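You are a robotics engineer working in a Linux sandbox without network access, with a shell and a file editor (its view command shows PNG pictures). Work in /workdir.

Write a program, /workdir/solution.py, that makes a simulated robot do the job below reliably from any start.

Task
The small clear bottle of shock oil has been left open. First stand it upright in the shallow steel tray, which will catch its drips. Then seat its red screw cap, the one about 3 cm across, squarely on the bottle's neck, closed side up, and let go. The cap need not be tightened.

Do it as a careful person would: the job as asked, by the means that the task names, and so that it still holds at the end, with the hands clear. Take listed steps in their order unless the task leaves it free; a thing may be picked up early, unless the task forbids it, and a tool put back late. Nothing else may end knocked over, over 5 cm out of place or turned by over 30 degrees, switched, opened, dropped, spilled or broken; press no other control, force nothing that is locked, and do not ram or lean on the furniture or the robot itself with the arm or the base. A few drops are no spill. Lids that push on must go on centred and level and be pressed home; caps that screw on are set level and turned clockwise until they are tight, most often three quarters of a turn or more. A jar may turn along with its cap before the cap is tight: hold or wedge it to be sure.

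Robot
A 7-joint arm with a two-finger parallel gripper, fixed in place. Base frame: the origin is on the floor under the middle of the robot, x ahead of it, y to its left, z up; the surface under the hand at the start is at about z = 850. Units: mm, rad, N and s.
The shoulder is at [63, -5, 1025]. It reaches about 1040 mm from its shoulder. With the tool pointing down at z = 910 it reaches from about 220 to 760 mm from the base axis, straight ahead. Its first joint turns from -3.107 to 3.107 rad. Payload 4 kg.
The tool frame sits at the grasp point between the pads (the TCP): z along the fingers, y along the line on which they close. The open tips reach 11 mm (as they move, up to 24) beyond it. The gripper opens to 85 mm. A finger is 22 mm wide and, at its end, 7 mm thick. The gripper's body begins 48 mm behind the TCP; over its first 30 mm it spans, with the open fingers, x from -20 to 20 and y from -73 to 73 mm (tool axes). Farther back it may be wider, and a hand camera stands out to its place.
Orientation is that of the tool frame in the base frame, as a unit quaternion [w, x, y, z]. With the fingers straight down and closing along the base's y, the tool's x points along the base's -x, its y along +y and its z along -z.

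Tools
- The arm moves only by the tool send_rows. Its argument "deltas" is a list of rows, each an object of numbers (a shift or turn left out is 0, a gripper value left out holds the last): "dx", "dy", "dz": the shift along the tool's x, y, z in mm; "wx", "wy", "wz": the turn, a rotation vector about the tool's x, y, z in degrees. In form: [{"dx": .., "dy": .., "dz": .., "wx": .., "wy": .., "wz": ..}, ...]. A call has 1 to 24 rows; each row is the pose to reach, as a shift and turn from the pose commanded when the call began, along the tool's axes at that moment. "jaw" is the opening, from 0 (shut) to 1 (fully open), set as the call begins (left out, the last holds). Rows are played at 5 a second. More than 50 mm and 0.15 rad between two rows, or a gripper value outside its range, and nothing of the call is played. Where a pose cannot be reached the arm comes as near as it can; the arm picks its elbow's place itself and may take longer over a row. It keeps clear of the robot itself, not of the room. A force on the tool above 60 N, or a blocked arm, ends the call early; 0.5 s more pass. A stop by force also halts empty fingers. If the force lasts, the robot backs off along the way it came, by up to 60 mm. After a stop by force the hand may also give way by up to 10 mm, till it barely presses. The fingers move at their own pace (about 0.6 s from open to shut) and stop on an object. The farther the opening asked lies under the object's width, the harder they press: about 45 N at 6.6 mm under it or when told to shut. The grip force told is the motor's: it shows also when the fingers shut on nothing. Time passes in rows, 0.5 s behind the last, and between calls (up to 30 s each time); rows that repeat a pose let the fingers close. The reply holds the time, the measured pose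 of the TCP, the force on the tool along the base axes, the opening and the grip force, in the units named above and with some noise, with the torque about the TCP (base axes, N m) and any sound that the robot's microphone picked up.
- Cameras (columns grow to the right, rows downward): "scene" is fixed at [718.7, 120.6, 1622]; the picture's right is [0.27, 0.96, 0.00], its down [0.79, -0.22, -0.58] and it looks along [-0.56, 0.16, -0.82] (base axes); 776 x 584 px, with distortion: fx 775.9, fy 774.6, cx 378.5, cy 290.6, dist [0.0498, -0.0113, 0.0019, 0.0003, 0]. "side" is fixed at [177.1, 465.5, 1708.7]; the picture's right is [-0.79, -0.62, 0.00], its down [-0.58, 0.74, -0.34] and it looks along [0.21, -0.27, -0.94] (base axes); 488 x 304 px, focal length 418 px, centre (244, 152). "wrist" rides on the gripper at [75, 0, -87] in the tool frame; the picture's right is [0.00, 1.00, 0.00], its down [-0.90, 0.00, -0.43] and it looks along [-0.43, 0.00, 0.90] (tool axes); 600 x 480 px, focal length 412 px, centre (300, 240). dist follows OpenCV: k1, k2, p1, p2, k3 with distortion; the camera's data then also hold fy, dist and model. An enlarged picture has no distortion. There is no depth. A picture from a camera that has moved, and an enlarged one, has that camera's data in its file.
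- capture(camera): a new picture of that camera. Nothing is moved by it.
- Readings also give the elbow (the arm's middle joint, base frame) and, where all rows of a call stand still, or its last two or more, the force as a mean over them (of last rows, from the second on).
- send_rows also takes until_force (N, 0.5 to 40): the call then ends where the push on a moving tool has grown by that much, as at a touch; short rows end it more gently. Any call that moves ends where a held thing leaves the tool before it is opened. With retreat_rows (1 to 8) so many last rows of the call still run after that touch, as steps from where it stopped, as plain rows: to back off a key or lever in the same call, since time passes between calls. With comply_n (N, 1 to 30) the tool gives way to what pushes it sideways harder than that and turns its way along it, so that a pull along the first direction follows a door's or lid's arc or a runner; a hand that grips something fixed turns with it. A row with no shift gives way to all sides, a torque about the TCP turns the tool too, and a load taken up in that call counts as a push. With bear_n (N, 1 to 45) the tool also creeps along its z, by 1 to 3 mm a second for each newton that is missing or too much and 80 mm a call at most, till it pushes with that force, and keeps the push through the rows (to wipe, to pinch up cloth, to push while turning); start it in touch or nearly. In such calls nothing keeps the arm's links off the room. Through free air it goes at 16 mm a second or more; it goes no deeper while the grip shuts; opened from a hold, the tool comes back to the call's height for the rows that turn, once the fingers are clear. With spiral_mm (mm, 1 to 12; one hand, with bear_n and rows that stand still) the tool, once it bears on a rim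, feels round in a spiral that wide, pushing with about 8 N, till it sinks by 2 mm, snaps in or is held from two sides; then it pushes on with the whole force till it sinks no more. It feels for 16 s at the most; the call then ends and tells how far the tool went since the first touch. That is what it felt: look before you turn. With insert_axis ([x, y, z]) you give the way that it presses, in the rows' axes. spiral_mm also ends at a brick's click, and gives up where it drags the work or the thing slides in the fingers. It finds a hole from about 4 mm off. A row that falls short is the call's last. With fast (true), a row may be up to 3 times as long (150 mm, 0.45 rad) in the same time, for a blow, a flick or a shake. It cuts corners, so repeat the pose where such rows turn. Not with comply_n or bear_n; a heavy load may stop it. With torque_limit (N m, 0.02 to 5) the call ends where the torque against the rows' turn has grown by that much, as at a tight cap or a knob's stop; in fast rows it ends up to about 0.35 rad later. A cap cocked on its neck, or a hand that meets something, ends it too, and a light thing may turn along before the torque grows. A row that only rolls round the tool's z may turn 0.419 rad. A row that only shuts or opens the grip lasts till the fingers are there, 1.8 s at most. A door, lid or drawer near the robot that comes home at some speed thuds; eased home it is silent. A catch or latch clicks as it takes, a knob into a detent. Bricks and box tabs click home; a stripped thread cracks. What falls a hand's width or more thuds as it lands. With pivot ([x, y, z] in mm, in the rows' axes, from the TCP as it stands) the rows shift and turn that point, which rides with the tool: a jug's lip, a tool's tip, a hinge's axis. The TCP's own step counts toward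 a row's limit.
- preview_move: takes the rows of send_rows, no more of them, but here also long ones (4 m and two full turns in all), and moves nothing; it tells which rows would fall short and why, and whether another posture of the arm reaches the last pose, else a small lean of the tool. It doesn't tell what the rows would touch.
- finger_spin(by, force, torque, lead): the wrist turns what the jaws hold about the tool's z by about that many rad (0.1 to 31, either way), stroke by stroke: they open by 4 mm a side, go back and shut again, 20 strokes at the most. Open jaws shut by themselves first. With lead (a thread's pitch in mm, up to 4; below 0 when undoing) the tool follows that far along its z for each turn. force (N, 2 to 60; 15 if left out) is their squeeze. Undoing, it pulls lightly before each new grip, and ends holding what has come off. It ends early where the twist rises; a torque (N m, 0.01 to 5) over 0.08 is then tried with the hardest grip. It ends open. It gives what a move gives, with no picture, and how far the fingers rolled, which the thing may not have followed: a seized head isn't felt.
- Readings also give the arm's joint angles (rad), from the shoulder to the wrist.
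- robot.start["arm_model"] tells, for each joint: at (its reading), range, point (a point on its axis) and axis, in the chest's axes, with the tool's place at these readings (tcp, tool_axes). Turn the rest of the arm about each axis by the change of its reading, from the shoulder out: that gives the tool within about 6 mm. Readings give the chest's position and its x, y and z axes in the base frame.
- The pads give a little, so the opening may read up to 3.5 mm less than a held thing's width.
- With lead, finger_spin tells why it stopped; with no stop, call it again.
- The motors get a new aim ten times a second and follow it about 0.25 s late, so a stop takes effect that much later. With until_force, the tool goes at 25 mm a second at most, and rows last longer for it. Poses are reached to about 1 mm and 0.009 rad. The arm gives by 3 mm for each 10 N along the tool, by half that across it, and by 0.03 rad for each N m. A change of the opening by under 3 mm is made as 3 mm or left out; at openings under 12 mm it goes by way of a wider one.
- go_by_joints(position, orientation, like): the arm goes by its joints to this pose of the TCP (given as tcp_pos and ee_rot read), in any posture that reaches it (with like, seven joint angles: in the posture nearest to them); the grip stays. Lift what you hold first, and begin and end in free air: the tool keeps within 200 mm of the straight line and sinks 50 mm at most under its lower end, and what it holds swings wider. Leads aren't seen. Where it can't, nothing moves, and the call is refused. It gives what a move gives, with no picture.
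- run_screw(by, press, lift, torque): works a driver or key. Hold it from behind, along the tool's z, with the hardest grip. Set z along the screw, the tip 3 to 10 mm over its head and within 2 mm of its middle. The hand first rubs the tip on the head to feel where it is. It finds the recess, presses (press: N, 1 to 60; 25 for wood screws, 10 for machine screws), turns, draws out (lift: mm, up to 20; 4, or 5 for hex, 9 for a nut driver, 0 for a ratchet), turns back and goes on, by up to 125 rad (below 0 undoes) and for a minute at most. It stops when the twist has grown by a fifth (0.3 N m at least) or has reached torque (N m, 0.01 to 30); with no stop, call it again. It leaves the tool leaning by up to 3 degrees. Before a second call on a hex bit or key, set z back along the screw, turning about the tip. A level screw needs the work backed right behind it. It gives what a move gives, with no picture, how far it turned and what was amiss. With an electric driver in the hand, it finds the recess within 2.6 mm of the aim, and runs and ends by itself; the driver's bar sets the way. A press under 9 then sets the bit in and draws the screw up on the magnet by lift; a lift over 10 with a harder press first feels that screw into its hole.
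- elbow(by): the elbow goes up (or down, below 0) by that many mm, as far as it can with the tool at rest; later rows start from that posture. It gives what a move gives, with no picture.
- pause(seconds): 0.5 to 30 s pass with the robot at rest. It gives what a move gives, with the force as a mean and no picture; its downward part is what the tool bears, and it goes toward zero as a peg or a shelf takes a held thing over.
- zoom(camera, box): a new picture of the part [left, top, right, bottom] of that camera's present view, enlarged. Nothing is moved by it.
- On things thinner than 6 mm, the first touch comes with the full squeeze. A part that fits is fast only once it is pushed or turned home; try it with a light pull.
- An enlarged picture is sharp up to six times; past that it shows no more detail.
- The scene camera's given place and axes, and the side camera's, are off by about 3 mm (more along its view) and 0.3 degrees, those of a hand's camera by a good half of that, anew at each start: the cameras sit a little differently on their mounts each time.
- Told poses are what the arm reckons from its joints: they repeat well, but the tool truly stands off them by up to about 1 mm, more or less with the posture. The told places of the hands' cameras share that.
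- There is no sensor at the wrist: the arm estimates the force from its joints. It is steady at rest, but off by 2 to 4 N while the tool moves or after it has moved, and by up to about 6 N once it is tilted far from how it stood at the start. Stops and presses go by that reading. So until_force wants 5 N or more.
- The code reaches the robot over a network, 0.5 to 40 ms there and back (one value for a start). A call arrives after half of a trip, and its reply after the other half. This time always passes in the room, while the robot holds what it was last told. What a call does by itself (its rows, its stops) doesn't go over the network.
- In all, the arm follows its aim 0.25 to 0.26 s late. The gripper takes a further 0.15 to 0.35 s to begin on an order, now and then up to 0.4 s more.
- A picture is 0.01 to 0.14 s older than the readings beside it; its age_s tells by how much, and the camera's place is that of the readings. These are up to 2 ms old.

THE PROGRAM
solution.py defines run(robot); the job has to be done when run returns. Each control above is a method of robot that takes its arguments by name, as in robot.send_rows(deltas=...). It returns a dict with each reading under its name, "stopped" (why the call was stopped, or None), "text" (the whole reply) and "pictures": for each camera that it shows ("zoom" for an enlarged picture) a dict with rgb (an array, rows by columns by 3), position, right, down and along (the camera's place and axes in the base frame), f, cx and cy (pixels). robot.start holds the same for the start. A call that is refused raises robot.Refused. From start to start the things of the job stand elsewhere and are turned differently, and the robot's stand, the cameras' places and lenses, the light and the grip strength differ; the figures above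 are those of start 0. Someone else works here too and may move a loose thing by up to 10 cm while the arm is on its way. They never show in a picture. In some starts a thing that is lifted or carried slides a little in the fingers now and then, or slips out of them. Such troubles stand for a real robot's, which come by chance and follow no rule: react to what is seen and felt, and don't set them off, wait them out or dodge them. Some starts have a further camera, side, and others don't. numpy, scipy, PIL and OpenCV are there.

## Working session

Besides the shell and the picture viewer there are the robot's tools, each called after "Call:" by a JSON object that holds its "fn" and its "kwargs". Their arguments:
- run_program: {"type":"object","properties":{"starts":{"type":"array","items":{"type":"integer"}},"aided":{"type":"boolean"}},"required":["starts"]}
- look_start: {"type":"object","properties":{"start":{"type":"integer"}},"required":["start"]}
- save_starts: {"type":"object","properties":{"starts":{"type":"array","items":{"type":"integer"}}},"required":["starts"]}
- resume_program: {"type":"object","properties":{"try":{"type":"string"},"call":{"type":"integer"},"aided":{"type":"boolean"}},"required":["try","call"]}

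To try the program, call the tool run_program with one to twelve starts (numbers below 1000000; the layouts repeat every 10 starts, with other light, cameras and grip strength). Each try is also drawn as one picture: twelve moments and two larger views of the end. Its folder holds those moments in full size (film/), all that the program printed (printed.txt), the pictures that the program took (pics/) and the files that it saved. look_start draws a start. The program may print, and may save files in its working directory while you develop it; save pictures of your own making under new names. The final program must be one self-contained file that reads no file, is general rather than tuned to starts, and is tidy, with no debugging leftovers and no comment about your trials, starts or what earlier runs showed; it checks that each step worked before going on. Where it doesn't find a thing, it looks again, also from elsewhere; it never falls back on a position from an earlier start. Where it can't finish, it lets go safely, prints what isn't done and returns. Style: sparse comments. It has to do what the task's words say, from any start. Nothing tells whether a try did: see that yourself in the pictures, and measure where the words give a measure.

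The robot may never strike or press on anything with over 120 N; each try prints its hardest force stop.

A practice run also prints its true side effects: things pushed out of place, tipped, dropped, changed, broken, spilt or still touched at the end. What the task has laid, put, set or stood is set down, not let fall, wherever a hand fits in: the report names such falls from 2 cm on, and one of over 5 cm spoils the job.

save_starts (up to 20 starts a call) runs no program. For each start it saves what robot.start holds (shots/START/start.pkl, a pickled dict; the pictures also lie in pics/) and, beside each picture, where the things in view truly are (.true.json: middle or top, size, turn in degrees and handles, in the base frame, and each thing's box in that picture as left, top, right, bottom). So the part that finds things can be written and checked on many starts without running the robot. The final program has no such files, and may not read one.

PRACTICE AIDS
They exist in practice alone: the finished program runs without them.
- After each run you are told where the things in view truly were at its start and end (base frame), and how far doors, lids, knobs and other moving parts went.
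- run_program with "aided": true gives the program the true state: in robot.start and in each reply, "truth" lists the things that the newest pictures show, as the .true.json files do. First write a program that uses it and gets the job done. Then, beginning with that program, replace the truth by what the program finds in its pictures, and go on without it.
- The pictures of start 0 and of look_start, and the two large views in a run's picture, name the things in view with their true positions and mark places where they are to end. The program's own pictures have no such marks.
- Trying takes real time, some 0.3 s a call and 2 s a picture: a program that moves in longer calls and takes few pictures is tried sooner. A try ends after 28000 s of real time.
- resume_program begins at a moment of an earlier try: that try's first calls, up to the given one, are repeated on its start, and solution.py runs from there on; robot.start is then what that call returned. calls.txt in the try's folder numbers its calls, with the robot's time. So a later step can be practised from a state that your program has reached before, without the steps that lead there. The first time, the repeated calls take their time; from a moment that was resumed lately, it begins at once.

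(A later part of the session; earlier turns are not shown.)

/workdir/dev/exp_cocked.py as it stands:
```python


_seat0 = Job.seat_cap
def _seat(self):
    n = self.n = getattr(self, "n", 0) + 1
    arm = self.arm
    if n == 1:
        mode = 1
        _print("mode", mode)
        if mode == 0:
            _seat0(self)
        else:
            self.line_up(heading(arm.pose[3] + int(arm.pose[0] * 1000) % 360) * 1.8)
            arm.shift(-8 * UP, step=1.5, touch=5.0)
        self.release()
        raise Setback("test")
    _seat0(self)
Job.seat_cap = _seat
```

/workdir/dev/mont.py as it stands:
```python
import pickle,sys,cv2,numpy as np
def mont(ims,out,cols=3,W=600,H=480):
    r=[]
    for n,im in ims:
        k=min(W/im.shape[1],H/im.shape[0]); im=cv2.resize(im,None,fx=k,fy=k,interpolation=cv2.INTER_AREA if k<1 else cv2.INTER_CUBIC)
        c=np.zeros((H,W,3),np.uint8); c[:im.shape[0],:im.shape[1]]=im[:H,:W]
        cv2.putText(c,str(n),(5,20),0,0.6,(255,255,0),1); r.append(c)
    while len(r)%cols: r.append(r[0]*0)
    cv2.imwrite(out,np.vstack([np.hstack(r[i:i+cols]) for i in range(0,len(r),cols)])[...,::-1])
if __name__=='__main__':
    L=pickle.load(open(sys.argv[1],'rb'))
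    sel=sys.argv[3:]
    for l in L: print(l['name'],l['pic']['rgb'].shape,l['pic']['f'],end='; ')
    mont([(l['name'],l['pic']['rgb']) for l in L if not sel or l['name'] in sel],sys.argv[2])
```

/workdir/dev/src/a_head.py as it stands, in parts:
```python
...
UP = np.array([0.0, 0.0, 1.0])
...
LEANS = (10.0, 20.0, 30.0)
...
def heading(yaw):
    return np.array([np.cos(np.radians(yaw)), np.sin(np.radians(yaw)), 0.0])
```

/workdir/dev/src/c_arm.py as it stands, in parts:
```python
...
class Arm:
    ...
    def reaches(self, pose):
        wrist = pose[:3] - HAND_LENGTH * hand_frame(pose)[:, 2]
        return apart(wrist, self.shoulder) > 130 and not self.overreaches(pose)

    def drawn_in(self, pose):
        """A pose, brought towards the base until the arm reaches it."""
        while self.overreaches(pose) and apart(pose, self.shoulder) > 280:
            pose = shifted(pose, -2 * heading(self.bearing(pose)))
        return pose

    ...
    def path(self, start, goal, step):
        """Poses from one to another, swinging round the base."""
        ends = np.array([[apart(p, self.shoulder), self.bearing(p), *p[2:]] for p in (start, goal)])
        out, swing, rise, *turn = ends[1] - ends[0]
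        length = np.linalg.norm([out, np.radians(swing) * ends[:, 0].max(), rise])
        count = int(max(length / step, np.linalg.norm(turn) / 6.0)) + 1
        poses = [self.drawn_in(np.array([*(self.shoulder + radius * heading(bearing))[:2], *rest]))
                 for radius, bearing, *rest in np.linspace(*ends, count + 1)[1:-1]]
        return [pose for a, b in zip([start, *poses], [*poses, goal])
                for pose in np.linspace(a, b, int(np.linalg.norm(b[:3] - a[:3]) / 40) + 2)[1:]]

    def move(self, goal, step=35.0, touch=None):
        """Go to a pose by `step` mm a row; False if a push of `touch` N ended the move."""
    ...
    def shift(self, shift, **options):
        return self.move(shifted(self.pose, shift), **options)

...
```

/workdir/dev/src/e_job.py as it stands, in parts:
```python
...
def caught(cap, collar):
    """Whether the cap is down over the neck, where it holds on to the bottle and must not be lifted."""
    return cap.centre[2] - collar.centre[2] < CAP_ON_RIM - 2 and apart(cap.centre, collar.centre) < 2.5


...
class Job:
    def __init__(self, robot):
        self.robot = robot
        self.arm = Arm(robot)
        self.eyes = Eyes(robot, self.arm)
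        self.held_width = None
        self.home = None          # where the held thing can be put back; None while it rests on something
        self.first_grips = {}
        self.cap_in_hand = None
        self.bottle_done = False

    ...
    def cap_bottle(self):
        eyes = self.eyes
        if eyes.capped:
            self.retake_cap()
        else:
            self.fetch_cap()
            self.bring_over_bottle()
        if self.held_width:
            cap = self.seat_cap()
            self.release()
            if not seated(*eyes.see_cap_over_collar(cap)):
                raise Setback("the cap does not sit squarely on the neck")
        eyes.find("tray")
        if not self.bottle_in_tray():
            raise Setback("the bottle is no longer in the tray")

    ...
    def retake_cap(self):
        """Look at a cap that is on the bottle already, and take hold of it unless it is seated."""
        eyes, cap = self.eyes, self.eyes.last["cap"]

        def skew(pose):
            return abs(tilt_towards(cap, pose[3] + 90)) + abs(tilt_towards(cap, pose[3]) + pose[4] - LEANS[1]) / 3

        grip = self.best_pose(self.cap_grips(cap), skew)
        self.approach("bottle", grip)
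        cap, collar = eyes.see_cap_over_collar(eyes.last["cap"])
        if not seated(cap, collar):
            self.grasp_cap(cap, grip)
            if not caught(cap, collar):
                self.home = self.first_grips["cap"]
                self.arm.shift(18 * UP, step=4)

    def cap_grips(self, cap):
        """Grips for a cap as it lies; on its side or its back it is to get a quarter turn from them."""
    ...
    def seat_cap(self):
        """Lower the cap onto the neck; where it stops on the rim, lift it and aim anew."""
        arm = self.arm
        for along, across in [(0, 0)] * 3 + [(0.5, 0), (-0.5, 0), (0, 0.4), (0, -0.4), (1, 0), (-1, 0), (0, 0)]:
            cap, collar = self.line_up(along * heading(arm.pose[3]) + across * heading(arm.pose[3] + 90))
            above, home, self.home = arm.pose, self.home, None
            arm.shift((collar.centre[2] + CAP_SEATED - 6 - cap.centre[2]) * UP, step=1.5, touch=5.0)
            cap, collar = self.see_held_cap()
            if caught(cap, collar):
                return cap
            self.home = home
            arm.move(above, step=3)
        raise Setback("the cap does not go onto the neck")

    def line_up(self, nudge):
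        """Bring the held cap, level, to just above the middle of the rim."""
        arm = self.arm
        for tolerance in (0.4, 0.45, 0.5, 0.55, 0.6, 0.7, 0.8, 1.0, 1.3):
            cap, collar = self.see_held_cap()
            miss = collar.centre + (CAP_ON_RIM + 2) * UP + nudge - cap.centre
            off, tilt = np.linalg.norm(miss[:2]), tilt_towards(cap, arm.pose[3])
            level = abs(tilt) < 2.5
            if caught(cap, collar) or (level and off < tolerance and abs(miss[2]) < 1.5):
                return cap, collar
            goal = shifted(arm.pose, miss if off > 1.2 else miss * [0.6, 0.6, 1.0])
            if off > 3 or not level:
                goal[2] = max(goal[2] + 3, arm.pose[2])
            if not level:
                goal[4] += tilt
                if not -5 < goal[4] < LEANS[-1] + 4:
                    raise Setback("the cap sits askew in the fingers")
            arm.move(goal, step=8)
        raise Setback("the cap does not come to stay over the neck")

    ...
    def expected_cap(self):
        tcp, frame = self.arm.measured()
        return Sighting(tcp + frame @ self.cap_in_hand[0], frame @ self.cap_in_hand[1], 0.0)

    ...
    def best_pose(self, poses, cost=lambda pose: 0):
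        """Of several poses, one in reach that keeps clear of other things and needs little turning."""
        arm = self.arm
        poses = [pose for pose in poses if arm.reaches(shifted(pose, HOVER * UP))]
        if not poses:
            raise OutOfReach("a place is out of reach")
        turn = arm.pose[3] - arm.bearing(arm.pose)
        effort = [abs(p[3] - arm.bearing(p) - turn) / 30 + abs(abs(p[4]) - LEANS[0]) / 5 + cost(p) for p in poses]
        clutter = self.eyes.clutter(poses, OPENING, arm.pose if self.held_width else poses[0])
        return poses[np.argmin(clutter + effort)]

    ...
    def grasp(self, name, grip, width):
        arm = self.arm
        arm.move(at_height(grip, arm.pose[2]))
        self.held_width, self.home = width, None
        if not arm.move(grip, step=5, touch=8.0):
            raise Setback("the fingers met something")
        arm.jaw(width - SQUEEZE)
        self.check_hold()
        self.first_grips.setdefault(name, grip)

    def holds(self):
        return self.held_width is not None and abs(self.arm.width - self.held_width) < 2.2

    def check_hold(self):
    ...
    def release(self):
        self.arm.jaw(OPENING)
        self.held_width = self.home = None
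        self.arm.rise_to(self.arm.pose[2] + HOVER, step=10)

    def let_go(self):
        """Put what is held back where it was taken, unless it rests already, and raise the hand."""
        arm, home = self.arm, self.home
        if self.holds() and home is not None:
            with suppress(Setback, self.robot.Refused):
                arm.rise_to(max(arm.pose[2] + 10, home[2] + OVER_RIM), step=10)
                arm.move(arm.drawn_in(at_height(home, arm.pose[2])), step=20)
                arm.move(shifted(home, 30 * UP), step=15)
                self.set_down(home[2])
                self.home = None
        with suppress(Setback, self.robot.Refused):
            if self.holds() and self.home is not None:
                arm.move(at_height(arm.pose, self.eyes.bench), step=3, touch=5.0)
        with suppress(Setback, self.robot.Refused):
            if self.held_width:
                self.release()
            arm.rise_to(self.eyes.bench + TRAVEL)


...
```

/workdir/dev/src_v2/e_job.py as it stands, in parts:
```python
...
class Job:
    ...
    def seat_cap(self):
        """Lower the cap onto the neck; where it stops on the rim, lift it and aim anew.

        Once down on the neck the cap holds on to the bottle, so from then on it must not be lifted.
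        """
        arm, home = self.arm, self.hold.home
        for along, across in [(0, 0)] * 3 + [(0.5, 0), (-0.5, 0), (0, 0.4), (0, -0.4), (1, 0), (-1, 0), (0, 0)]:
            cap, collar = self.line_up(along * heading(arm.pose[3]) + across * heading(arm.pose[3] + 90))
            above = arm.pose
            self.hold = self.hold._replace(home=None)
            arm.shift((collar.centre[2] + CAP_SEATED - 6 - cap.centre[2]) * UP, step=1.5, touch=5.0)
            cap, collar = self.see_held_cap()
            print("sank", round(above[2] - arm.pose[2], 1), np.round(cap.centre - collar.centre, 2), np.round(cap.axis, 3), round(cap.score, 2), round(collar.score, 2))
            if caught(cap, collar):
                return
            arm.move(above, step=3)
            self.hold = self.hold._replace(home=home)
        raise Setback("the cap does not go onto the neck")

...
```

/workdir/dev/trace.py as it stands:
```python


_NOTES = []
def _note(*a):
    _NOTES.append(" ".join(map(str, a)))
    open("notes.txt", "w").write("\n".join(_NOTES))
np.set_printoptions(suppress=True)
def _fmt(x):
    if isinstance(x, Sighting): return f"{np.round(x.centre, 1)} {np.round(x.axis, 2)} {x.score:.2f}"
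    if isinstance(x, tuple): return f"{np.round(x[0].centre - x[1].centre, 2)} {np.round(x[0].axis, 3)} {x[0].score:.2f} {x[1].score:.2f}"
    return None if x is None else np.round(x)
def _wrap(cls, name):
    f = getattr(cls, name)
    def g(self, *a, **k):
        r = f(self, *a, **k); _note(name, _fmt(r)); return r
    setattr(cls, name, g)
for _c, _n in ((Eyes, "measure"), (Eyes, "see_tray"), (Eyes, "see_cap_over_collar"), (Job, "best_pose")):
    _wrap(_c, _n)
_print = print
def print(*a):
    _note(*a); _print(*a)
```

Call:
{"fn": "run_program", "kwargs": {"starts": [2,5,8,19,23]}}

```text
start 2: the program crashed; ended at 125 s after 103 calls; force stops 0; side effects: none; picture: runs/024_start2/film.png
truly, at the start (base frame, mm): shock oil bottle middle [571.0, 392.0, 906.0], turned 38.0 degrees; steel parts tray top [363.0, 448.0, 852.0], turned -45.0 degrees; lid middle [490.0, 207.0, 858.0], turned -45.0 degrees; steel parts tray middle [363.0, 448.0, 860.0], turned -45.0 degrees
truly, at the end (base frame, mm): shock oil bottle middle [365.0, 448.0, 908.0], turned 56.0 degrees; steel parts tray top [363.0, 448.0, 852.0], turned -45.0 degrees; lid middle [365.0, 448.0, 963.0], turned -15.0 degrees; steel parts tray middle [363.0, 448.0, 860.0], turned -45.0 degrees; front right wheel middle [679.0, 425.0, 966.0], turned to -0.0 degrees (shut 0.0, open 360.0); light kit lead middle [692.0, 430.0, 859.0], turned -45.0 degrees; cream pack balance plug middle [729.0, 481.0, 988.0], turned 10.0 degrees; radio power switch middle [478.0, 803.0, 892.0], slid to 0.0 (shut 0.0, open 10.0); steering stick middle [537.0, 798.0, 913.0], turned to -0.0 degrees (shut 0.0, open 25.0); front left wheel middle [751.0, 353.0, 938.0], turned to -0.0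 degrees (shut 0.0, open 360.0); crawler chassis middle [773.0, 448.0, 967.0], turned -45.0 degrees; radio transmitter middle [504.0, 830.0, 869.0], turned -45.0 degrees; cleaning brush middle [268.0, 834.0, 867.0], turned 35.0 degrees; work stand middle [771.0, 442.0, 905.0], turned -45.0 degrees; throttle stick middle [472.0, 863.0, 913.0], turned to 0.0 degrees (shut 0.0, open 25.0)
truly, parts that move: front right wheel turns from 0 (shut) to 360 (open) degrees: -0 at the start, -0 to -0 on the way, -0 at the end; front left wheel turns from 0 (shut) to 360 (open) degrees: -0 at the start, -0 to -0 on the way, -0 at the end; charger mode key slides from 0 (shut) to 1 (open) mm: -0 at the start, -0 to -0 on the way, -0 at the end; rear left wheel turns from 0 (shut) to 360 (open) degrees: -0 at the start, -0 to -0 on the way, -0 at the end; charger minus key slides from 0 (shut) to 1 (open) mm: -0 at the start, -0 to -0 on the way, -0 at the end; charger plus key slides from 0 (shut) to 1 (open) mm: -0 at the start, -0 to -0 on the way, -0 at the end; steering tie rod turns from 0 (shut) to 30 (open) degrees: -0 at the start, -0 to -0 on the way, -0 at the end; steering servo arm turns from 0 (shut) to 30 (open) degrees: 0 at the start, 0 to 0 on the way, 0 at the end
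mode 1
Looking again: test
Traceback (most recent call last):
  File "solution.py", line 1108, in run
    _run(robot)
    ~~~~^^^^^^^
  File "solution.py", line 1036, in run
    job.do()
    ~~~~~~^^
  File "solution.py", line 737, in do
    self.cap_bottle()
    ~~~~~~~~~~~~~~~^^
  File "solution.py", line 794, in cap_bottle
    if not seated(*eyes.see_cap_over_collar(cap)):
                   ~~~~~~~~~~~~~~~~~~~~~~~~^^^^^
  File "solution.py", line 1056, in g
    r = f(self, *a, **k); _note(name, _fmt(r)); return r
  File "solution.py", line 668, in see_cap_over_collar
    close = self.magnify(self.look(), (guess.centre + collar) / 2, 36.0)
                                       ^^^^^^^^^^^^
AttributeError: 'NoneType' object has no attribute 'centre'

start 5: the program ran to its end; ended at 134 s after 109 calls; force stops 0; side effects: none; picture: runs/024_start5/film.png
truly, at the start (base frame, mm): shock oil bottle middle [544.0, 460.0, 906.0], turned 108.0 degrees; steel parts tray top [379.0, 393.0, 852.0], turned -45.0 degrees; lid middle [506.0, 153.0, 858.0], turned -45.0 degrees; steel parts tray middle [379.0, 393.0, 860.0], turned -45.0 degrees
truly, at the end (base frame, mm): shock oil bottle middle [381.0, 393.0, 908.0], turned 125.0 degrees; steel parts tray top [379.0, 393.0, 852.0], turned -45.0 degrees; lid middle [381.0, 393.0, 963.0], turned 0.0 degrees; steel parts tray middle [379.0, 393.0, 860.0], turned -45.0 degrees; front right wheel middle [714.0, 390.0, 966.0], turned to -0.0 degrees (shut 0.0, open 360.0)
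truly, parts that move: front right wheel turns from 0 (shut) to 360 (open) degrees: -0 at the start, -0 to -0 on the way, -0 at the end; steering tie rod turns from 0 (shut) to 30 (open) degrees: -0 at the start, -0 to -0 on the way, -0 at the end; battery strap turns from 0 (shut) to 180 (open) degrees: 180 at the start, 180 to 180 on the way, 180 at the end; front left wheel turns from 0 (shut) to 360 (open) degrees: -0 at the start, -0 to -0 on the way, -0 at the end; steering stick turns from 0 (shut) to 25 (open) degrees: -0 at the start, -0 to -0 on the way, -0 at the end; radio power switch slides from 0 (shut) to 10 (open) mm: 0 at the start, 0 to 0 on the way, 0 at the end; charger mode key slides from 0 (shut) to 1 (open) mm: -0 at the start, -0 to -0 on the way, -0 at the end; charger minus key slides from 0 (shut) to 1 (open) mm: -0 at the start, -0 to -0 on the way, -0 at the end
Looking again: stopped in row 4: the held thing left the tool; the commanded pose is now the measured one
mode 1
Looking again: test
Done: the bottle stands in the tray and its cap sits on the neck.

start 8: the program ran to its end; ended at 134 s after 110 calls; force stops 0; side effects: none; picture: runs/024_start8/film.png
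truly, at the start (base frame, mm): shock oil bottle middle [443.0, 236.0, 906.0], turned 140.0 degrees; steel parts tray top [336.0, 421.0, 852.0], turned -45.0 degrees; lid middle [463.0, 180.0, 858.0], turned -45.0 degrees; steel parts tray middle [336.0, 421.0, 860.0], turned -45.0 degrees
truly, at the end (base frame, mm): shock oil bottle middle [337.0, 422.0, 908.0], turned 162.0 degrees; steel parts tray top [336.0, 421.0, 852.0], turned -45.0 degrees; lid middle [337.0, 422.0, 963.0], turned -20.0 degrees; steel parts tray middle [336.0, 421.0, 860.0], turned -45.0 degrees; front right wheel middle [644.0, 390.0, 966.0], turned to -0.0 degrees (shut 0.0, open 360.0); right steering knuckle middle [651.0, 382.0, 963.0], turned to 0.0 degrees (shut 0.0, open 28.0); steering tie rod middle [670.0, 342.0, 957.0], turned to -0.0 degrees (shut 0.0, open 30.0); steering servo arm middle [676.0, 346.0, 962.0], turned to 0.0 degrees (shut 0.0, open 30.0); battery strap middle [703.0, 465.0, 1003.0], turned to 180.0 degrees (shut 0.0, open 180.0); light kit lead middle [656.0, 395.0, 859.0], turned -45.0 degrees
truly, parts that move: front right wheel turns from 0 (shut) to 360 (open) degrees: -0 at the start, -0 to -0 on the way, -0 at the end; right steering knuckle turns from 0 (shut) to 28 (open) degrees: 0 at the start, 0 to 0 on the way, 0 at the end; steering tie rod turns from 0 (shut) to 30 (open) degrees: -0 at the start, -0 to -0 on the way, -0 at the end; steering servo arm turns from 0 (shut) to 30 (open) degrees: 0 at the start, 0 to 0 on the way, 0 at the end; battery strap turns from 0 (shut) to 180 (open) degrees: 180 at the start, 180 to 180 on the way, 180 at the end; front left wheel turns from 0 (shut) to 360 (open) degrees: -0 at the start, -0 to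 -0 on the way, -0 at the end; radio power switch slides from 0 (shut) to 10 (open) mm: 0 at the start, 0 to 0 on the way, 0 at the end; steering stick turns from 0 (shut) to 25 (open) degrees: -0 at the start, -0 to -0 on the way, -0 at the end
Looking again: stopped in row 4: the held thing left the tool; the commanded pose is now the measured one
mode 1
Looking again: test
Done: the bottle stands in the tray and its cap sits on the neck.

start 19: the program ran to its end; ended at 238 s after 203 calls; force stops 0; side effects: oil bottle/cap on the floor; oil bottle/cap was dropped, not set down; picture: runs/024_start19/film.png
truly, at the start (base frame, mm): shock oil bottle middle [457.0, 328.0, 906.0], turned 62.0 degrees; steel parts tray top [435.0, 521.0, 852.0], turned -45.0 degrees; lid middle [563.0, 280.0, 858.0], turned -45.0 degrees; front right wheel middle [644.0, 390.0, 966.0], turned to -0.0 degrees (shut 0.0, open 360.0); steering tie rod middle [670.0, 342.0, 957.0], turned to -0.0 degrees (shut 0.0, open 30.0); steering servo arm middle [676.0, 346.0, 962.0], turned to 0.0 degrees (shut 0.0, open 30.0); left steering knuckle middle [709.0, 325.0, 941.0], turned to 0.0 degrees (shut 0.0, open 28.0); front left wheel middle [716.0, 317.0, 938.0], turned to -0.0 degrees (shut 0.0, open 360.0); cream pack balance plug middle [694.0, 446.0, 988.0], turned 10.0 degrees; balance wire middle [709.0, 437.0, 996.0]; balance wire middle [707.0, 440.0, 995.0]; balance wire middle [711.0, 441.0, 996.0]; battery strap middle [703.0, 465.0, 1003.0], turned to 180.0 degrees (shut 0.0, open 180.0); cream pack plug middle [705.0, 483.0, 1009.0], turned 142.0 degrees; pack wire middle [721.0, 460.0, 1002.0]; steel parts tray middle [435.0, 521.0, 860.0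], turned -45.0 degrees
truly, at the end (base frame, mm): shock oil bottle middle [437.0, 520.0, 908.0], turned 77.0 degrees; steel parts tray top [435.0, 521.0, 852.0], turned -45.0 degrees; steel parts tray middle [435.0, 521.0, 860.0], turned -45.0 degrees
truly, parts that move: front right wheel turns from 0 (shut) to 360 (open) degrees: -0 at the start, -0 to -0 on the way, -0 at the end; steering tie rod turns from 0 (shut) to 30 (open) degrees: -0 at the start, -0 to -0 on the way, -0 at the end; steering servo arm turns from 0 (shut) to 30 (open) degrees: 0 at the start, 0 to 0 on the way, 0 at the end; left steering knuckle turns from 0 (shut) to 28 (open) degrees: 0 at the start, 0 to 0 on the way, 0 at the end; front left wheel turns from 0 (shut) to 360 (open) degrees: -0 at the start, -0 to -0 on the way, -0 at the end; battery strap turns from 0 (shut) to 180 (open) degrees: 180 at the start, 180 to 180 on the way, 180 at the end; steering stick turns from 0 (shut) to 25 (open) degrees: -0 at the start, -0 to -0 on the way, -0 at the end; radio power switch slides from 0 (shut) to 10 (open) mm: 0 at the start, 0 to 0 on the way, 0 at the end
Looking again: stopped in row 5: the held thing left the tool; the commanded pose is now the measured one
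mode 1
Looking again: test
Looking again: the cap or the neck is not where it should be
Not done: seating the cap (the cap is not to be found).

start 23: the program ran to its end; ended at 200 s after 154 calls; force stops 0; side effects: oil bottle/cap on the floor; picture: runs/024_start23/film.png
truly, at the start (base frame, mm): shock oil bottle middle [633.0, 120.0, 906.0], turned -132.0 degrees; steel parts tray top [527.0, 470.0, 852.0], turned -45.0 degrees; lid middle [654.0, 230.0, 858.0], turned -45.0 degrees
truly, at the end (base frame, mm): shock oil bottle middle [524.0, 472.0, 908.0], turned -95.0 degrees; steel parts tray top [527.0, 470.0, 852.0], turned -45.0 degrees
truly, parts that move: front right wheel turns from 0 (shut) to 360 (open) degrees: -0 at the start, -0 to -0 on the way, -0 at the end; right steering knuckle turns from 0 (shut) to 28 (open) degrees: 0 at the start, 0 to 0 on the way, 0 at the end; battery strap turns from 0 (shut) to 180 (open) degrees: 180 at the start, 180 to 180 on the way, 180 at the end; radio power switch slides from 0 (shut) to 10 (open) mm: 0 at the start, 0 to 0 on the way, 0 at the end; steering stick turns from 0 (shut) to 25 (open) degrees: -0 at the start, -0 to -0 on the way, -0 at the end; steering tie rod turns from 0 (shut) to 30 (open) degrees: -0 at the start, -0 to -0 on the way, -0 at the end; steering servo arm turns from 0 (shut) to 30 (open) degrees: 0 at the start, 0 to 0 on the way, 0 at the end; left steering knuckle turns from 0 (shut) to 28 (open) degrees: 0 at the start, 0 to 0 on the way, 0 at the end
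mode 1
Looking again: test
Not done: seating the cap (the cap is not to be found).
```

```bash
cd /workdir; for s in 19 23; do echo == $s; cat runs/024_start$s/notes.txt | cut -c1-140 | head -70; done; cat dev/show.py; cat dev/calls.py
```

```text
== 19
see_tray [434.8 520.4 870. ] [-0.71  0.71  0.  ] 0.97
measure [455.9 327.5 946.6] [0. 0. 1.] 1.00
best_pose [456. 328. 953.  10.  20.]
measure [455.5 327.6 946.3] [0. 0. 1.] 0.99
best_pose [435. 520. 954.  24.  20.]
see_tray [434.8 520.4 870. ] [-0.71  0.71  0.  ] 0.91
measure [434.6 520.2 948. ] [0. 0. 1.] 1.00
see_tray [434.7 520.3 870. ] [-0.71  0.71  0.  ] 0.90
measure [560.9 280.2 859.2] [0. 0. 1.] 0.95
best_pose [561. 280. 859.  -1.  20.]
measure [559.8 280.5 859.4] [0. 0. 1.] 0.85
best_pose [435. 520. 987.  24.  20.]
Looking again: stopped in row 5: the held thing left the tool; the commanded pose is now the measured one
see_tray [434.7 520.3 870. ] [-0.71  0.71  0.  ] 0.97
measure [437.6 521.4 949. ] [0. 0. 1.] 0.55
measure [434.7 519.9 948. ] [0. 0. 1.] 1.00
measure [553.7 314.  859.3] [0. 0. 1.] 0.92
best_pose [554. 314. 859.   2.  10.]
measure [553.7 314.2 858.9] [0. 0. 1.] 0.90
best_pose [435. 520. 987.  24.  10.]
measure [434.9 519.9 948. ] [0. 0. 1.] 0.79
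see_cap_over_collar [-0.28 -0.35 37.65] [-0.012 -0.007  1.   ] 0.96 1.00
see_cap_over_collar [-1.11 -0.31 26.99] [-0.008 -0.005  1.   ] 0.98 1.00
see_cap_over_collar [-1.67  0.56 25.9 ] [-0.013 -0.007  1.   ] 0.97 1.00
see_cap_over_collar [-1.67  0.57 26.04] [-0.011 -0.007  1.   ] 0.97 1.00
see_cap_over_collar [-1.8  -0.79 25.99] [-0.012 -0.007  1.   ] 0.98 1.00
see_cap_over_collar [-2.45  0.09 25.99] [-0.013 -0.007  1.   ] 0.97 1.00
Looking again: test
see_tray [434.7 520.3 870. ] [-0.71  0.71  0.  ] 0.96
measure [428.8 518.8 969.5] [-0.47 -0.01  0.88] 0.78
best_pose [429. 519. 969.  -5.  30.]
measure [429.5 520.6 967.6] [-0.52 -0.02  0.85] 0.85
see_cap_over_collar [-5.29 -0.08 19.96] [-0.531 -0.016  0.847] 0.97 1.00
see_cap_over_collar [-4.85 -0.5  37.67] [-0.523  0.054  0.851] 0.83 1.00
see_cap_over_collar [ 0.38  0.25 35.25] [0.017 0.004 1.   ] 0.93 1.00
see_cap_over_collar [-0.3  -0.36 26.35] [0.014 0.002 1.   ] 0.90 1.00
Looking again: the cap or the neck is not where it should be
see_tray [434.7 520.3 870. ] [-0.71  0.71  0.  ] 0.97
measure [437.5 520.1 950.3] [ 0.08 -0.16  0.98] 0.54
measure [434.9 519.6 948.3] [0. 0. 1.] 1.00
measure [395.4 501.4 948.7] [ 1.   -0.09  0.  ] 0.24
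measure [562.4 277.9 863.8] [-0.81 -0.59 -0.  ] 0.00
measure [963.  497.  852.9] [0.5  0.   0.87] 0.32
measure [911.3 450.6 855.5] [0.37 0.93 0.  ] 0.45
measure [896.1 438.  898.4] [ 0.44 -0.45  0.78] 0.44
measure [963.1 480.2 857.7] [-0.54 -0.1  -0.84] 0.30
measure [837.8 468.1 869.1] [ 0.96 -0.29  0.  ] 0.35
measure [479.6 793.6 843.9] [-0.78  0.62  0.  ] 0.28
measure [476.6 851.8 880.8] [-0.74 -0.67  0.  ] 0.37
measure [469.2 792.9 850.5] [-0.77  0.64  0.  ] 0.18
measure [816.8 252.  839.3] [-0.97  0.23  0.  ] 0.32
measure [899.3 487.1 896.4] [-0.29  0.96  0.  ] 0.40
measure [976.  459.5 869.8] [ 0.  0. -1.] 0.38
measure [950.2 418.8 885.5] [ 0.  0. -1.] 0.36
measure [884.6 474.2 854. ] [0. 0. 1.] 0.30
measure [826.9 389.8 912.4] [ 0.41 -0.48  0.77] 0.35
measure [717.5 525.7 908.1] [0.22 0.53 0.82] 0.31
measure [ 844.1 -288.5  863.8] [-0.31  0.95  0.  ] 0.00
measure [ 643.2 -122.9  858.4] [ 0.12 -0.27  0.95] 0.16
Not done: seating the cap (the cap is not to be found).
== 23
see_tray [524.8 473.7 870. ] [-0.71  0.71  0.  ] 0.96
measure [632.9 121.2 946.3] [0. 0. 1.] 1.00
best_pose [633. 121. 953. -18.  20.]
measure [632.9 121.1 946.7] [0. 0. 1.] 0.97
best_pose [525. 474. 955.  16.  20.]
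see_tray [527.3 473.7 870. ] [-0.71  0.71  0.  ] 0.90
measure [523.6 474.2 948.5] [0. 0. 1.] 1.00
see_tray [526.5 472.9 870. ] [-0.71  0.71  0.  ] 0.90
measure [653.  232.  859.2] [0. 0. 1.] 0.92
best_pose [653. 232. 859.  -9.  20.]
measure [653.5 231.6 859. ] [0. 0. 1.] 0.92
best_pose [524. 474. 988.  16.  20.]
measure [523.5 474.  948.8] [0. 0. 1.] 1.00
see_cap_over_collar [ 1.02  1.54 36.9 ] [-0.015 -0.001  1.   ] 0.97 1.00
see_cap_over_collar [-1.81 -0.9  36.77] [-0.014 -0.003  1.   ] 0.99 1.00
see_cap_over_collar [-2.15 -0.73 25.91] [-0.014 -0.001  1.   ] 0.97 1.00
see_cap_over_collar [-0.78 -1.19 26.09] [-0.015 -0.003  1.   ] 0.96 1.00
see_cap_over_collar [-2.13 -0.61 27.24] [-0.015 -0.003  1.   ] 0.94 1.00
see_cap_over_collar [-0.79 -1.14 25.48] [-0.015 -0.003  1.   ] 0.97 1.00
see_cap_over_collar [-1.83 -1.46 26.64] [-0.015 -0.003  1.   ] 0.93 1.00
Looking again: test
see_tray [526.5 472.9 870. ] [-0.71  0.71  0.  ] 0.97
measure [525.8 475.1 951.7] [0. 0. 1.] 0.57
measure [523.5 474.3 948.6] [0. 0. 1.] 1.00
measure [650.8 231.9 863.8] [-0.81  0.59  0.  ] 0.00
measure [881.9 228.2 869.7] [0.8 0.6 0. ] 0.40
measure [359.  871.1 863.8] [-1. -0. -0.] 0.00
measure [860.3 221.9 913.7] [0.13 0.99 0.  ] 0.41
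measure [909.2 132.5 875.8] [-0.72  0.69  0.  ] 0.33
measure [498.3 469.6 896.2] [0.98 0.18 0.  ] 0.39
measure [602.4 759.7 841.2] [-0.4   0.92  0.  ] 0.34
measure [601.7 832.9 821. ] [0.24 0.45 0.86] 0.16
measure [ 911.7 -233.1  863.8] [0.31 0.95 0.  ] 0.00
measure [967.2 488.4 875.2] [0.61 0.79 0.  ] 0.29
measure [990.4 441.2 867.6] [ 0.78 -0.62  0.  ] 0.46
measure [913.3 477.7 839.4] [-0.85 -0.52  0.  ] 0.12
measure [176.9 910.3 866.7] [ 0.82 -0.57  0.  ] 0.29
measure [608.2 801.3 801.5] [-0.71  0.71  0.  ] 0.49
measure [550.  619.2 943.6] [-0.71 -0.7   0.  ] 0.29
measure [264.7 463.1 863.8] [ 0.31 -0.95 -0.  ] 0.00
Not done: seating the cap (the cap is not to be found).
import sys
from logs import *
from mont import mont
L=load(sys.argv[1]); a,b=(int(sys.argv[2]),int(sys.argv[3])) if len(sys.argv)>3 else (0,999)
ims=[]
for i,l in enumerate(L):
    if not a<=i<=b: continue
    r=l['r']; w='>'.join(l['where'][3:])
    if 'tcp_pos' in r:
        k={x:y for x,y in l['kw'].items() if x not in('deltas','like','orientation','position')}
        print(i,w,l['call'][:5],len(l['kw'].get('deltas',[])),k,r['tcp_pos'],'F',r['force'],'w',r['gripper_width'],(r['stopped'] or '')[:50], 'THUD' if 'heard' in r['text'] else '')
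    else:
        print(i,w,l['call'],{k:t['centre']+[t['tilt']] for k,t in tru(l).items() if k!='tray'})
    for c,p in r['pictures'].items(): ims.append((f'{i} {c}',p['rgb']))
if ims: mont(ims[:16],'dev/a.png',4,450,360)
import pickle,numpy as np,sys
np.set_printoptions(precision=2,suppress=True,linewidth=200)
L=pickle.load(open(sys.argv[1]+'/log.pkl','rb'))
for i in range(int(sys.argv[2]),min(int(sys.argv[3]),len(L))):
    l=L[i]; r=l['r']
    if 'tcp_pos' in r and l['call']!='pause': print(i,'>'.join(l['where'][4:]),len(l['kw'].get('deltas',[])),r['tcp_pos'],np.array(r['joint angles']),r['gripper_width'],[x[:170] for x in r['text'].split('\n') if not x.startswith(('clock','tcp_pos','ee_rot','force','moment','gripper_','joint','elbow','chest','mean force'))])
```

View /workdir/runs/024_start19/film.png

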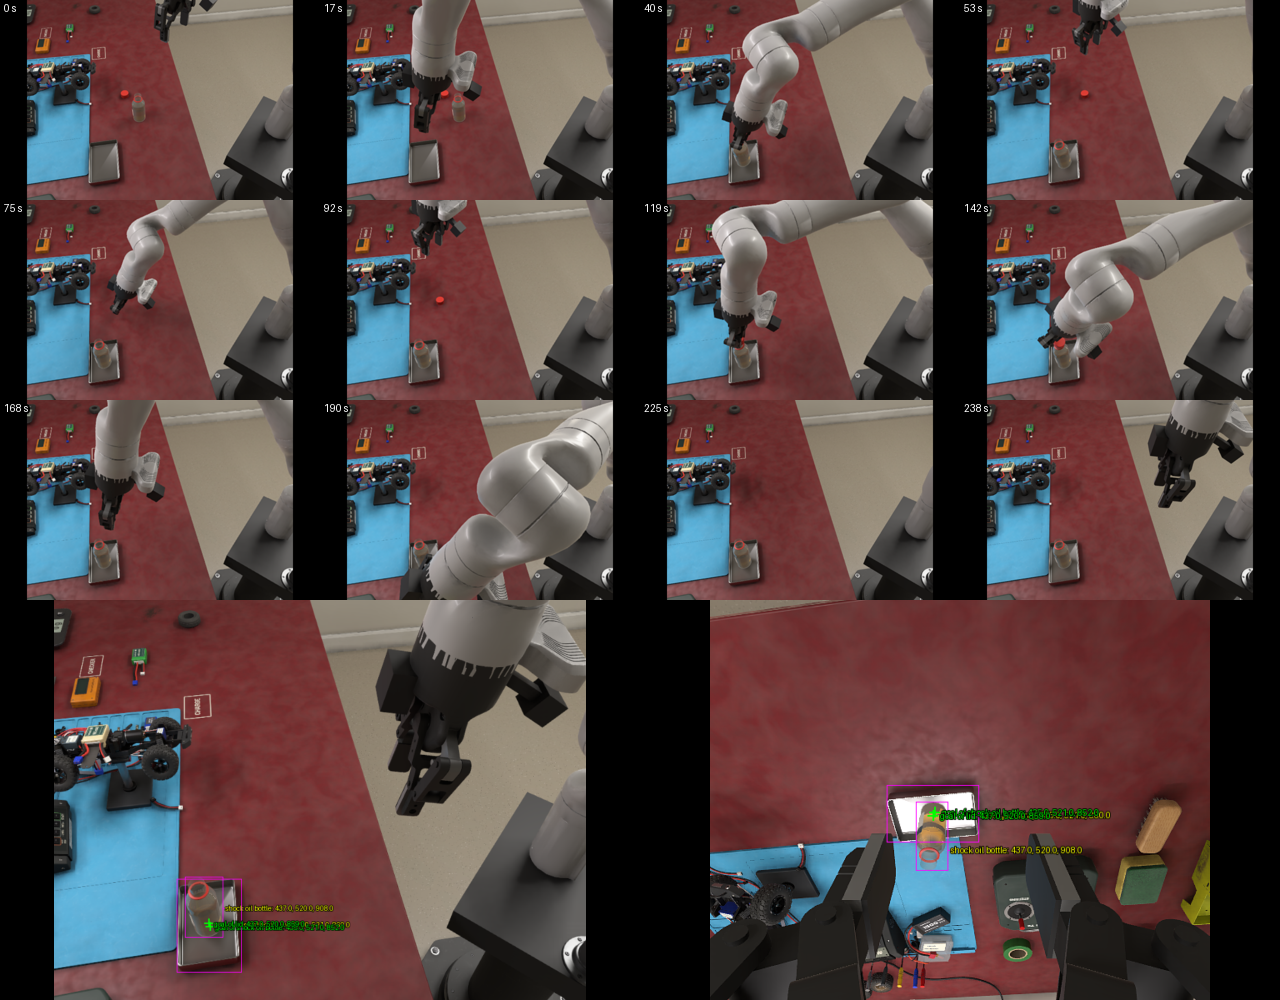

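```bash
cd /workdir; PYTHONPATH=dev python dev/show.py runs/024_start19 100 150 | cut -c1-220
```

```text
Traceback (most recent call last):
  File "/workdir/dev/show.py", line 2, in <module>
    from logs import *
  File "/workdir/dev/logs.py", line 1, in <module>
    import pickle,cv2,numpy as np,glob,sys
ModuleNotFoundError: No module named 'cv2'
```

```bash
cd /workdir; which -a python python3; python -c "import sys; print(sys.path)"; echo $PYTHONPATH; python dev/show.py runs/024_start19 100 150 | cut -c1-220
```

```text
/bin/python
/bin/python3
100 cap_bottle>_seat>release>rise_to>move>play send_ 6 {} [429.5, 518.9, 1033.6] F [0.0, 0.5, 0.6] w 49.5  
101 let_go>rise_to>move>play send_ 4 {} [409.8, 491.5, 1108.7] F [-1.1, -1.8, 0.1] w 49.5  
102 rise_to>move>play send_ 3 {} [387.4, 460.7, 1158.5] F [-0.6, -1.5, 0.4] w 49.5  
103 stand_bottle>find>go_over>move>play send_ 3 {} [385.8, 498.5, 1107.8] F [-1.6, 1.0, 0.2] w 49.5  
104 stand_bottle>find>go_over>move>play>settle pause 0 {'seconds': 0.5} [385.8, 498.3, 1108.3] F [-1.6, 1.0, 0.3] w 49.5  
105 stand_bottle>find>see>look capture {}
106 stand_bottle>find>go_over>move>play send_ 2 {} [385.8, 498.3, 1108.2] F [-1.6, 1.0, 0.4] w 49.5  
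107 stand_bottle>find>see>look capture {}
108 stand_bottle>find>see>g>measure>magnify zoom {}
109 cap_bottle>retake_cap>approach>jaw send_ 2 {'jaw': 0.5882352941176471} [385.8, 498.3, 1108.2] F [-1.6, 1.0, 0.3] w 49.5  
110 cap_bottle>retake_cap>approach>move>play send_ 8 {} [419.4, 519.9, 1106.2] F [-0.6, -0.6, -0.8] w 49.5  
111 cap_bottle>retake_cap>approach>move>play send_ 4 {'until_force': 10.0} [419.8, 519.8, 1026.8] F [-0.1, -1.0, 0.5] w 49.5  
112 cap_bottle>retake_cap>approach>see>look capture {}
113 cap_bottle>retake_cap>approach>see>g>measure>magnify zoom {}
114 cap_bottle>retake_cap>g>see_cap_over_collar>look capture {}
115 cap_bottle>retake_cap>g>see_cap_over_collar>magnify zoom {}
116 cap_bottle>retake_cap>grasp_cap>grasp>move>play send_ 2 {} [419.7, 521.2, 1026.9] F [-0.2, -1.1, 1.0] w 49.5  
117 cap_bottle>retake_cap>grasp_cap>grasp>move>play send_ 10 {'until_force': 8.0} [420.0, 521.3, 982.6] F [0.2, 0.6, 2.2] w 49.5  
118 cap_bottle>retake_cap>grasp_cap>grasp>jaw send_ 2 {'jaw': 0.2832941176470588} [419.9, 521.5, 982.6] F [0.6, 0.8, 3.0] w 27.9  
119 cap_bottle>retake_cap>shift>move>play send_ 6 {} [420.4, 521.4, 1000.4] F [-0.6, -0.3, -0.5] w 27.9  
120 cap_bottle>_seat>seat_cap>line_up>see_held_cap>g>see_cap_over_collar>look capture {}
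121 cap_bottle>_seat>seat_cap>line_up>see_held_cap>g>see_cap_over_collar>magnify zoom {}
122 cap_bottle>_seat>seat_cap>line_up>move>play send_ 7 {} [435.0, 520.7, 1002.4] F [-3.1, 1.3, 0.8] w 27.9  
123 cap_bottle>_seat>seat_cap>line_up>see_held_cap>g>see_cap_over_collar>look capture {}
124 cap_bottle>_seat>seat_cap>line_up>see_held_cap>g>see_cap_over_collar>magnify zoom {}
125 cap_bottle>_seat>seat_cap>line_up>move>play send_ 3 {} [433.9, 520.5, 994.0] F [1.2, -0.4, -0.1] w 27.9  
126 cap_bottle>_seat>seat_cap>line_up>see_held_cap>g>see_cap_over_collar>look capture {}
127 cap_bottle>_seat>seat_cap>line_up>see_held_cap>g>see_cap_over_collar>magnify zoom {}
128 cap_bottle>_seat>seat_cap>shift>move>play send_ 13 {'until_force': 5.0} [421.5, 502.1, 989.0] F [-0.5, -0.4, 1.1] w 27.9 stopped in row 8: the force on the tool changed by 
129 cap_bottle>_seat>seat_cap>shift>move>play>settle pause 0 {'seconds': 0.5} [421.5, 502.2, 989.0] F [-0.5, -0.4, 1.2] w 27.9  
130 cap_bottle>_seat>seat_cap>see_held_cap>g>see_cap_over_collar>look capture {}
131 cap_bottle>_seat>seat_cap>see_held_cap>g>see_cap_over_collar>magnify zoom {}
132 let_go>release>jaw send_ 2 {'jaw': 0.5882352941176471} [422.3, 502.9, 988.9] F [-1.4, -0.1, 1.6] w 49.9  
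133 let_go>release>rise_to>move>play send_ 6 {} [410.0, 486.2, 1030.0] F [0.0, 0.7, 0.5] w 49.9  THUD
134 let_go>rise_to>move>play send_ 4 {} [382.1, 448.0, 1109.3] F [0.2, 0.3, 1.0] w 49.9  
135 let_go>rise_to>move>play>settle pause 0 {'seconds': 0.5} [382.4, 448.2, 1108.8] F [-0.4, 0.6, 1.4] w 49.9  
136 rise_to>move>play send_ 3 {} [359.0, 414.8, 1159.5] F [-1.5, 0.6, 0.7] w 49.9  
137 stand_bottle>find>go_over>move>play send_ 7 {} [386.0, 498.9, 1108.9] F [0.1, 1.2, 0.6] w 49.9  
138 stand_bottle>find>see>look capture {}
139 stand_bottle>find>go_over>move>play send_ 2 {} [386.0, 498.7, 1109.0] F [0.1, 1.2, 0.7] w 49.9  
140 stand_bottle>find>see>look capture {}
141 stand_bottle>find>see>g>measure>magnify zoom {}
142 stand_bottle>find>see>g>measure>magnify zoom {}
143 cap_bottle>fetch_cap>find>go_over>move>play send_ 2 {} [381.4, 498.0, 1108.6] F [-0.2, 0.2, 1.3] w 49.9  
144 cap_bottle>fetch_cap>find>see>look capture {}
145 cap_bottle>fetch_cap>find>see>g>measure>magnify zoom {}
146 cap_bottle>fetch_cap>find>leads>look capture {}
147 cap_bottle>fetch_cap>find>leads>look capture {}
148 cap_bottle>fetch_cap>find>leads>look capture {}
149 cap_bottle>fetch_cap>find>go_over>move>play send_ 9 {} [512.7, 279.0, 1108.5] F [-0.3, 0.6, 0.8] w 49.9  
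150 cap_bottle>fetch_cap>find>see>look capture {}
```

```bash
cd /workdir; cp -r dev/src dev/src_v3; python - <<'EOF'
import re
def sub(path, old, new):
    s = open(path).read()
    assert s.count(old) == 1, (path, old, s.count(old))
    open(path, "w").write(s.replace(old, new))

sub("dev/src/c_arm.py",
'''        """Poses from one to another, swinging round the base."""
''',
'''        """Poses from one to another, swinging round the base; long or turning moves are kept within reach."""
''')
sub("dev/src/c_arm.py",
'''        poses = [self.drawn_in(np.array([*(self.shoulder + radius * heading(bearing))[:2], *rest]))
                 for radius, bearing, *rest in np.linspace(*ends, count + 1)[1:-1]]
''',
'''        poses = [np.array([*(self.shoulder + radius * heading(bearing))[:2], *rest])
                 for radius, bearing, *rest in np.linspace(*ends, count + 1)[1:-1]]
        if length > 60 or np.linalg.norm(turn) > 6:
            poses = [self.drawn_in(pose) for pose in poses]
''')
e = "dev/src/e_job.py"
sub(e,
'''        self.held_width = None
        self.home = None          # where the held thing can be put back; None while it rests on something
        self.first_grips = {}
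''',
'''        self.held = self.held_width = None
        self.home = None          # where the held thing can be put back, once it is lifted
        self.first_grips = {}
''')
sub(e, '''        if self.held_width:
            cap = self.seat_cap()''', '''        if self.held:
            cap = self.seat_cap()''')
sub(e,
'''            if not caught(cap, collar):
                self.home = self.first_grips["cap"]
                self.arm.shift(18 * UP, step=4)
''',
'''            self.home = self.first_grips["cap"]
            if not caught(cap, collar):
                self.arm.shift(18 * UP, step=4)
''')
sub(e, '''            above, home, self.home = arm.pose, self.home, None
''', '''            above = arm.pose
''')
sub(e, '''            self.home = home
            arm.move(above, step=3)
''', '''            arm.move(above, step=3)
''')
sub(e, '''                if not -5 < goal[4] < LEANS[-1] + 4:
''', '''                if not (-5 < goal[4] < LEANS[-1] + 4 and arm.reaches(goal)):
''')
sub(e, "arm.pose if self.held_width else poses[0]", "arm.pose if self.held else poses[0]")
sub(e, "        self.held_width, self.home = width, None\n", "        self.held, self.held_width = name, width\n")
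sub(e,
'''        return self.held_width is not None and abs(self.arm.width - self.held_width) < 2.2
''',
'''        return self.held is not None and abs(self.arm.width - self.held_width) < 2.2

    def hangs(self):
        """Whether something is held that would fall if the fingers opened."""
        if self.home is None or not self.holds():
            return False
        return self.held == "bottle" or not caught(self.expected_cap(), self.eyes.last["bottle"])
''')
sub(e, "        self.held_width = self.home = None\n", "        self.held = self.home = None\n")
sub(e, "        if self.holds() and home is not None:\n", "        if self.hangs():\n")
sub(e, "            if self.holds() and self.home is not None:\n", "            if self.hangs():\n")
sub(e, '''            if self.held_width:
                self.release()''', '''            if self.held:
                self.release()''')
EOF
sed -i 's/^    _seat0(self)$/    return _seat0(self)/' dev/exp_cocked.py
grep -n "held\b\|held_width\|\.home" dev/src/e_job.py; dev/build.sh dev/trace.py dev/exp_cocked.py dev/logger.py
```

```text
35:        self.held = self.held_width = None
36:        self.home = None          # where the held thing can be put back, once it is lifted
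101:        if self.held:
143:            self.home = self.first_grips["cap"]
161:        """Set the held cap down on a free place, its closed side turned upward as far as the hand leans."""
202:        """Bring the held cap, level, to just above the middle of the rim."""
261:        clutter = self.eyes.clutter(poses, OPENING, arm.pose if self.held else poses[0])
282:        self.held, self.held_width = name, width
290:        return self.held is not None and abs(self.arm.width - self.held_width) < 2.2
293:        """Whether something is held that would fall if the fingers opened."""
294:        if self.home is None or not self.holds():
296:        return self.held == "bottle" or not caught(self.expected_cap(), self.eyes.last["bottle"])
303:        if self.home is None:
304:            self.home = self.arm.pose
318:        """Lower the held thing until it stands, which it should do with the hand at about `z`."""
322:            raise Setback("the held thing met nothing to stand on")
326:        self.held = self.home = None
330:        """Put what is held back where it was taken, unless it rests already, and raise the hand."""
331:        arm, home = self.arm, self.home
338:                self.home = None
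343:            if self.held:
1117 solution.py
```

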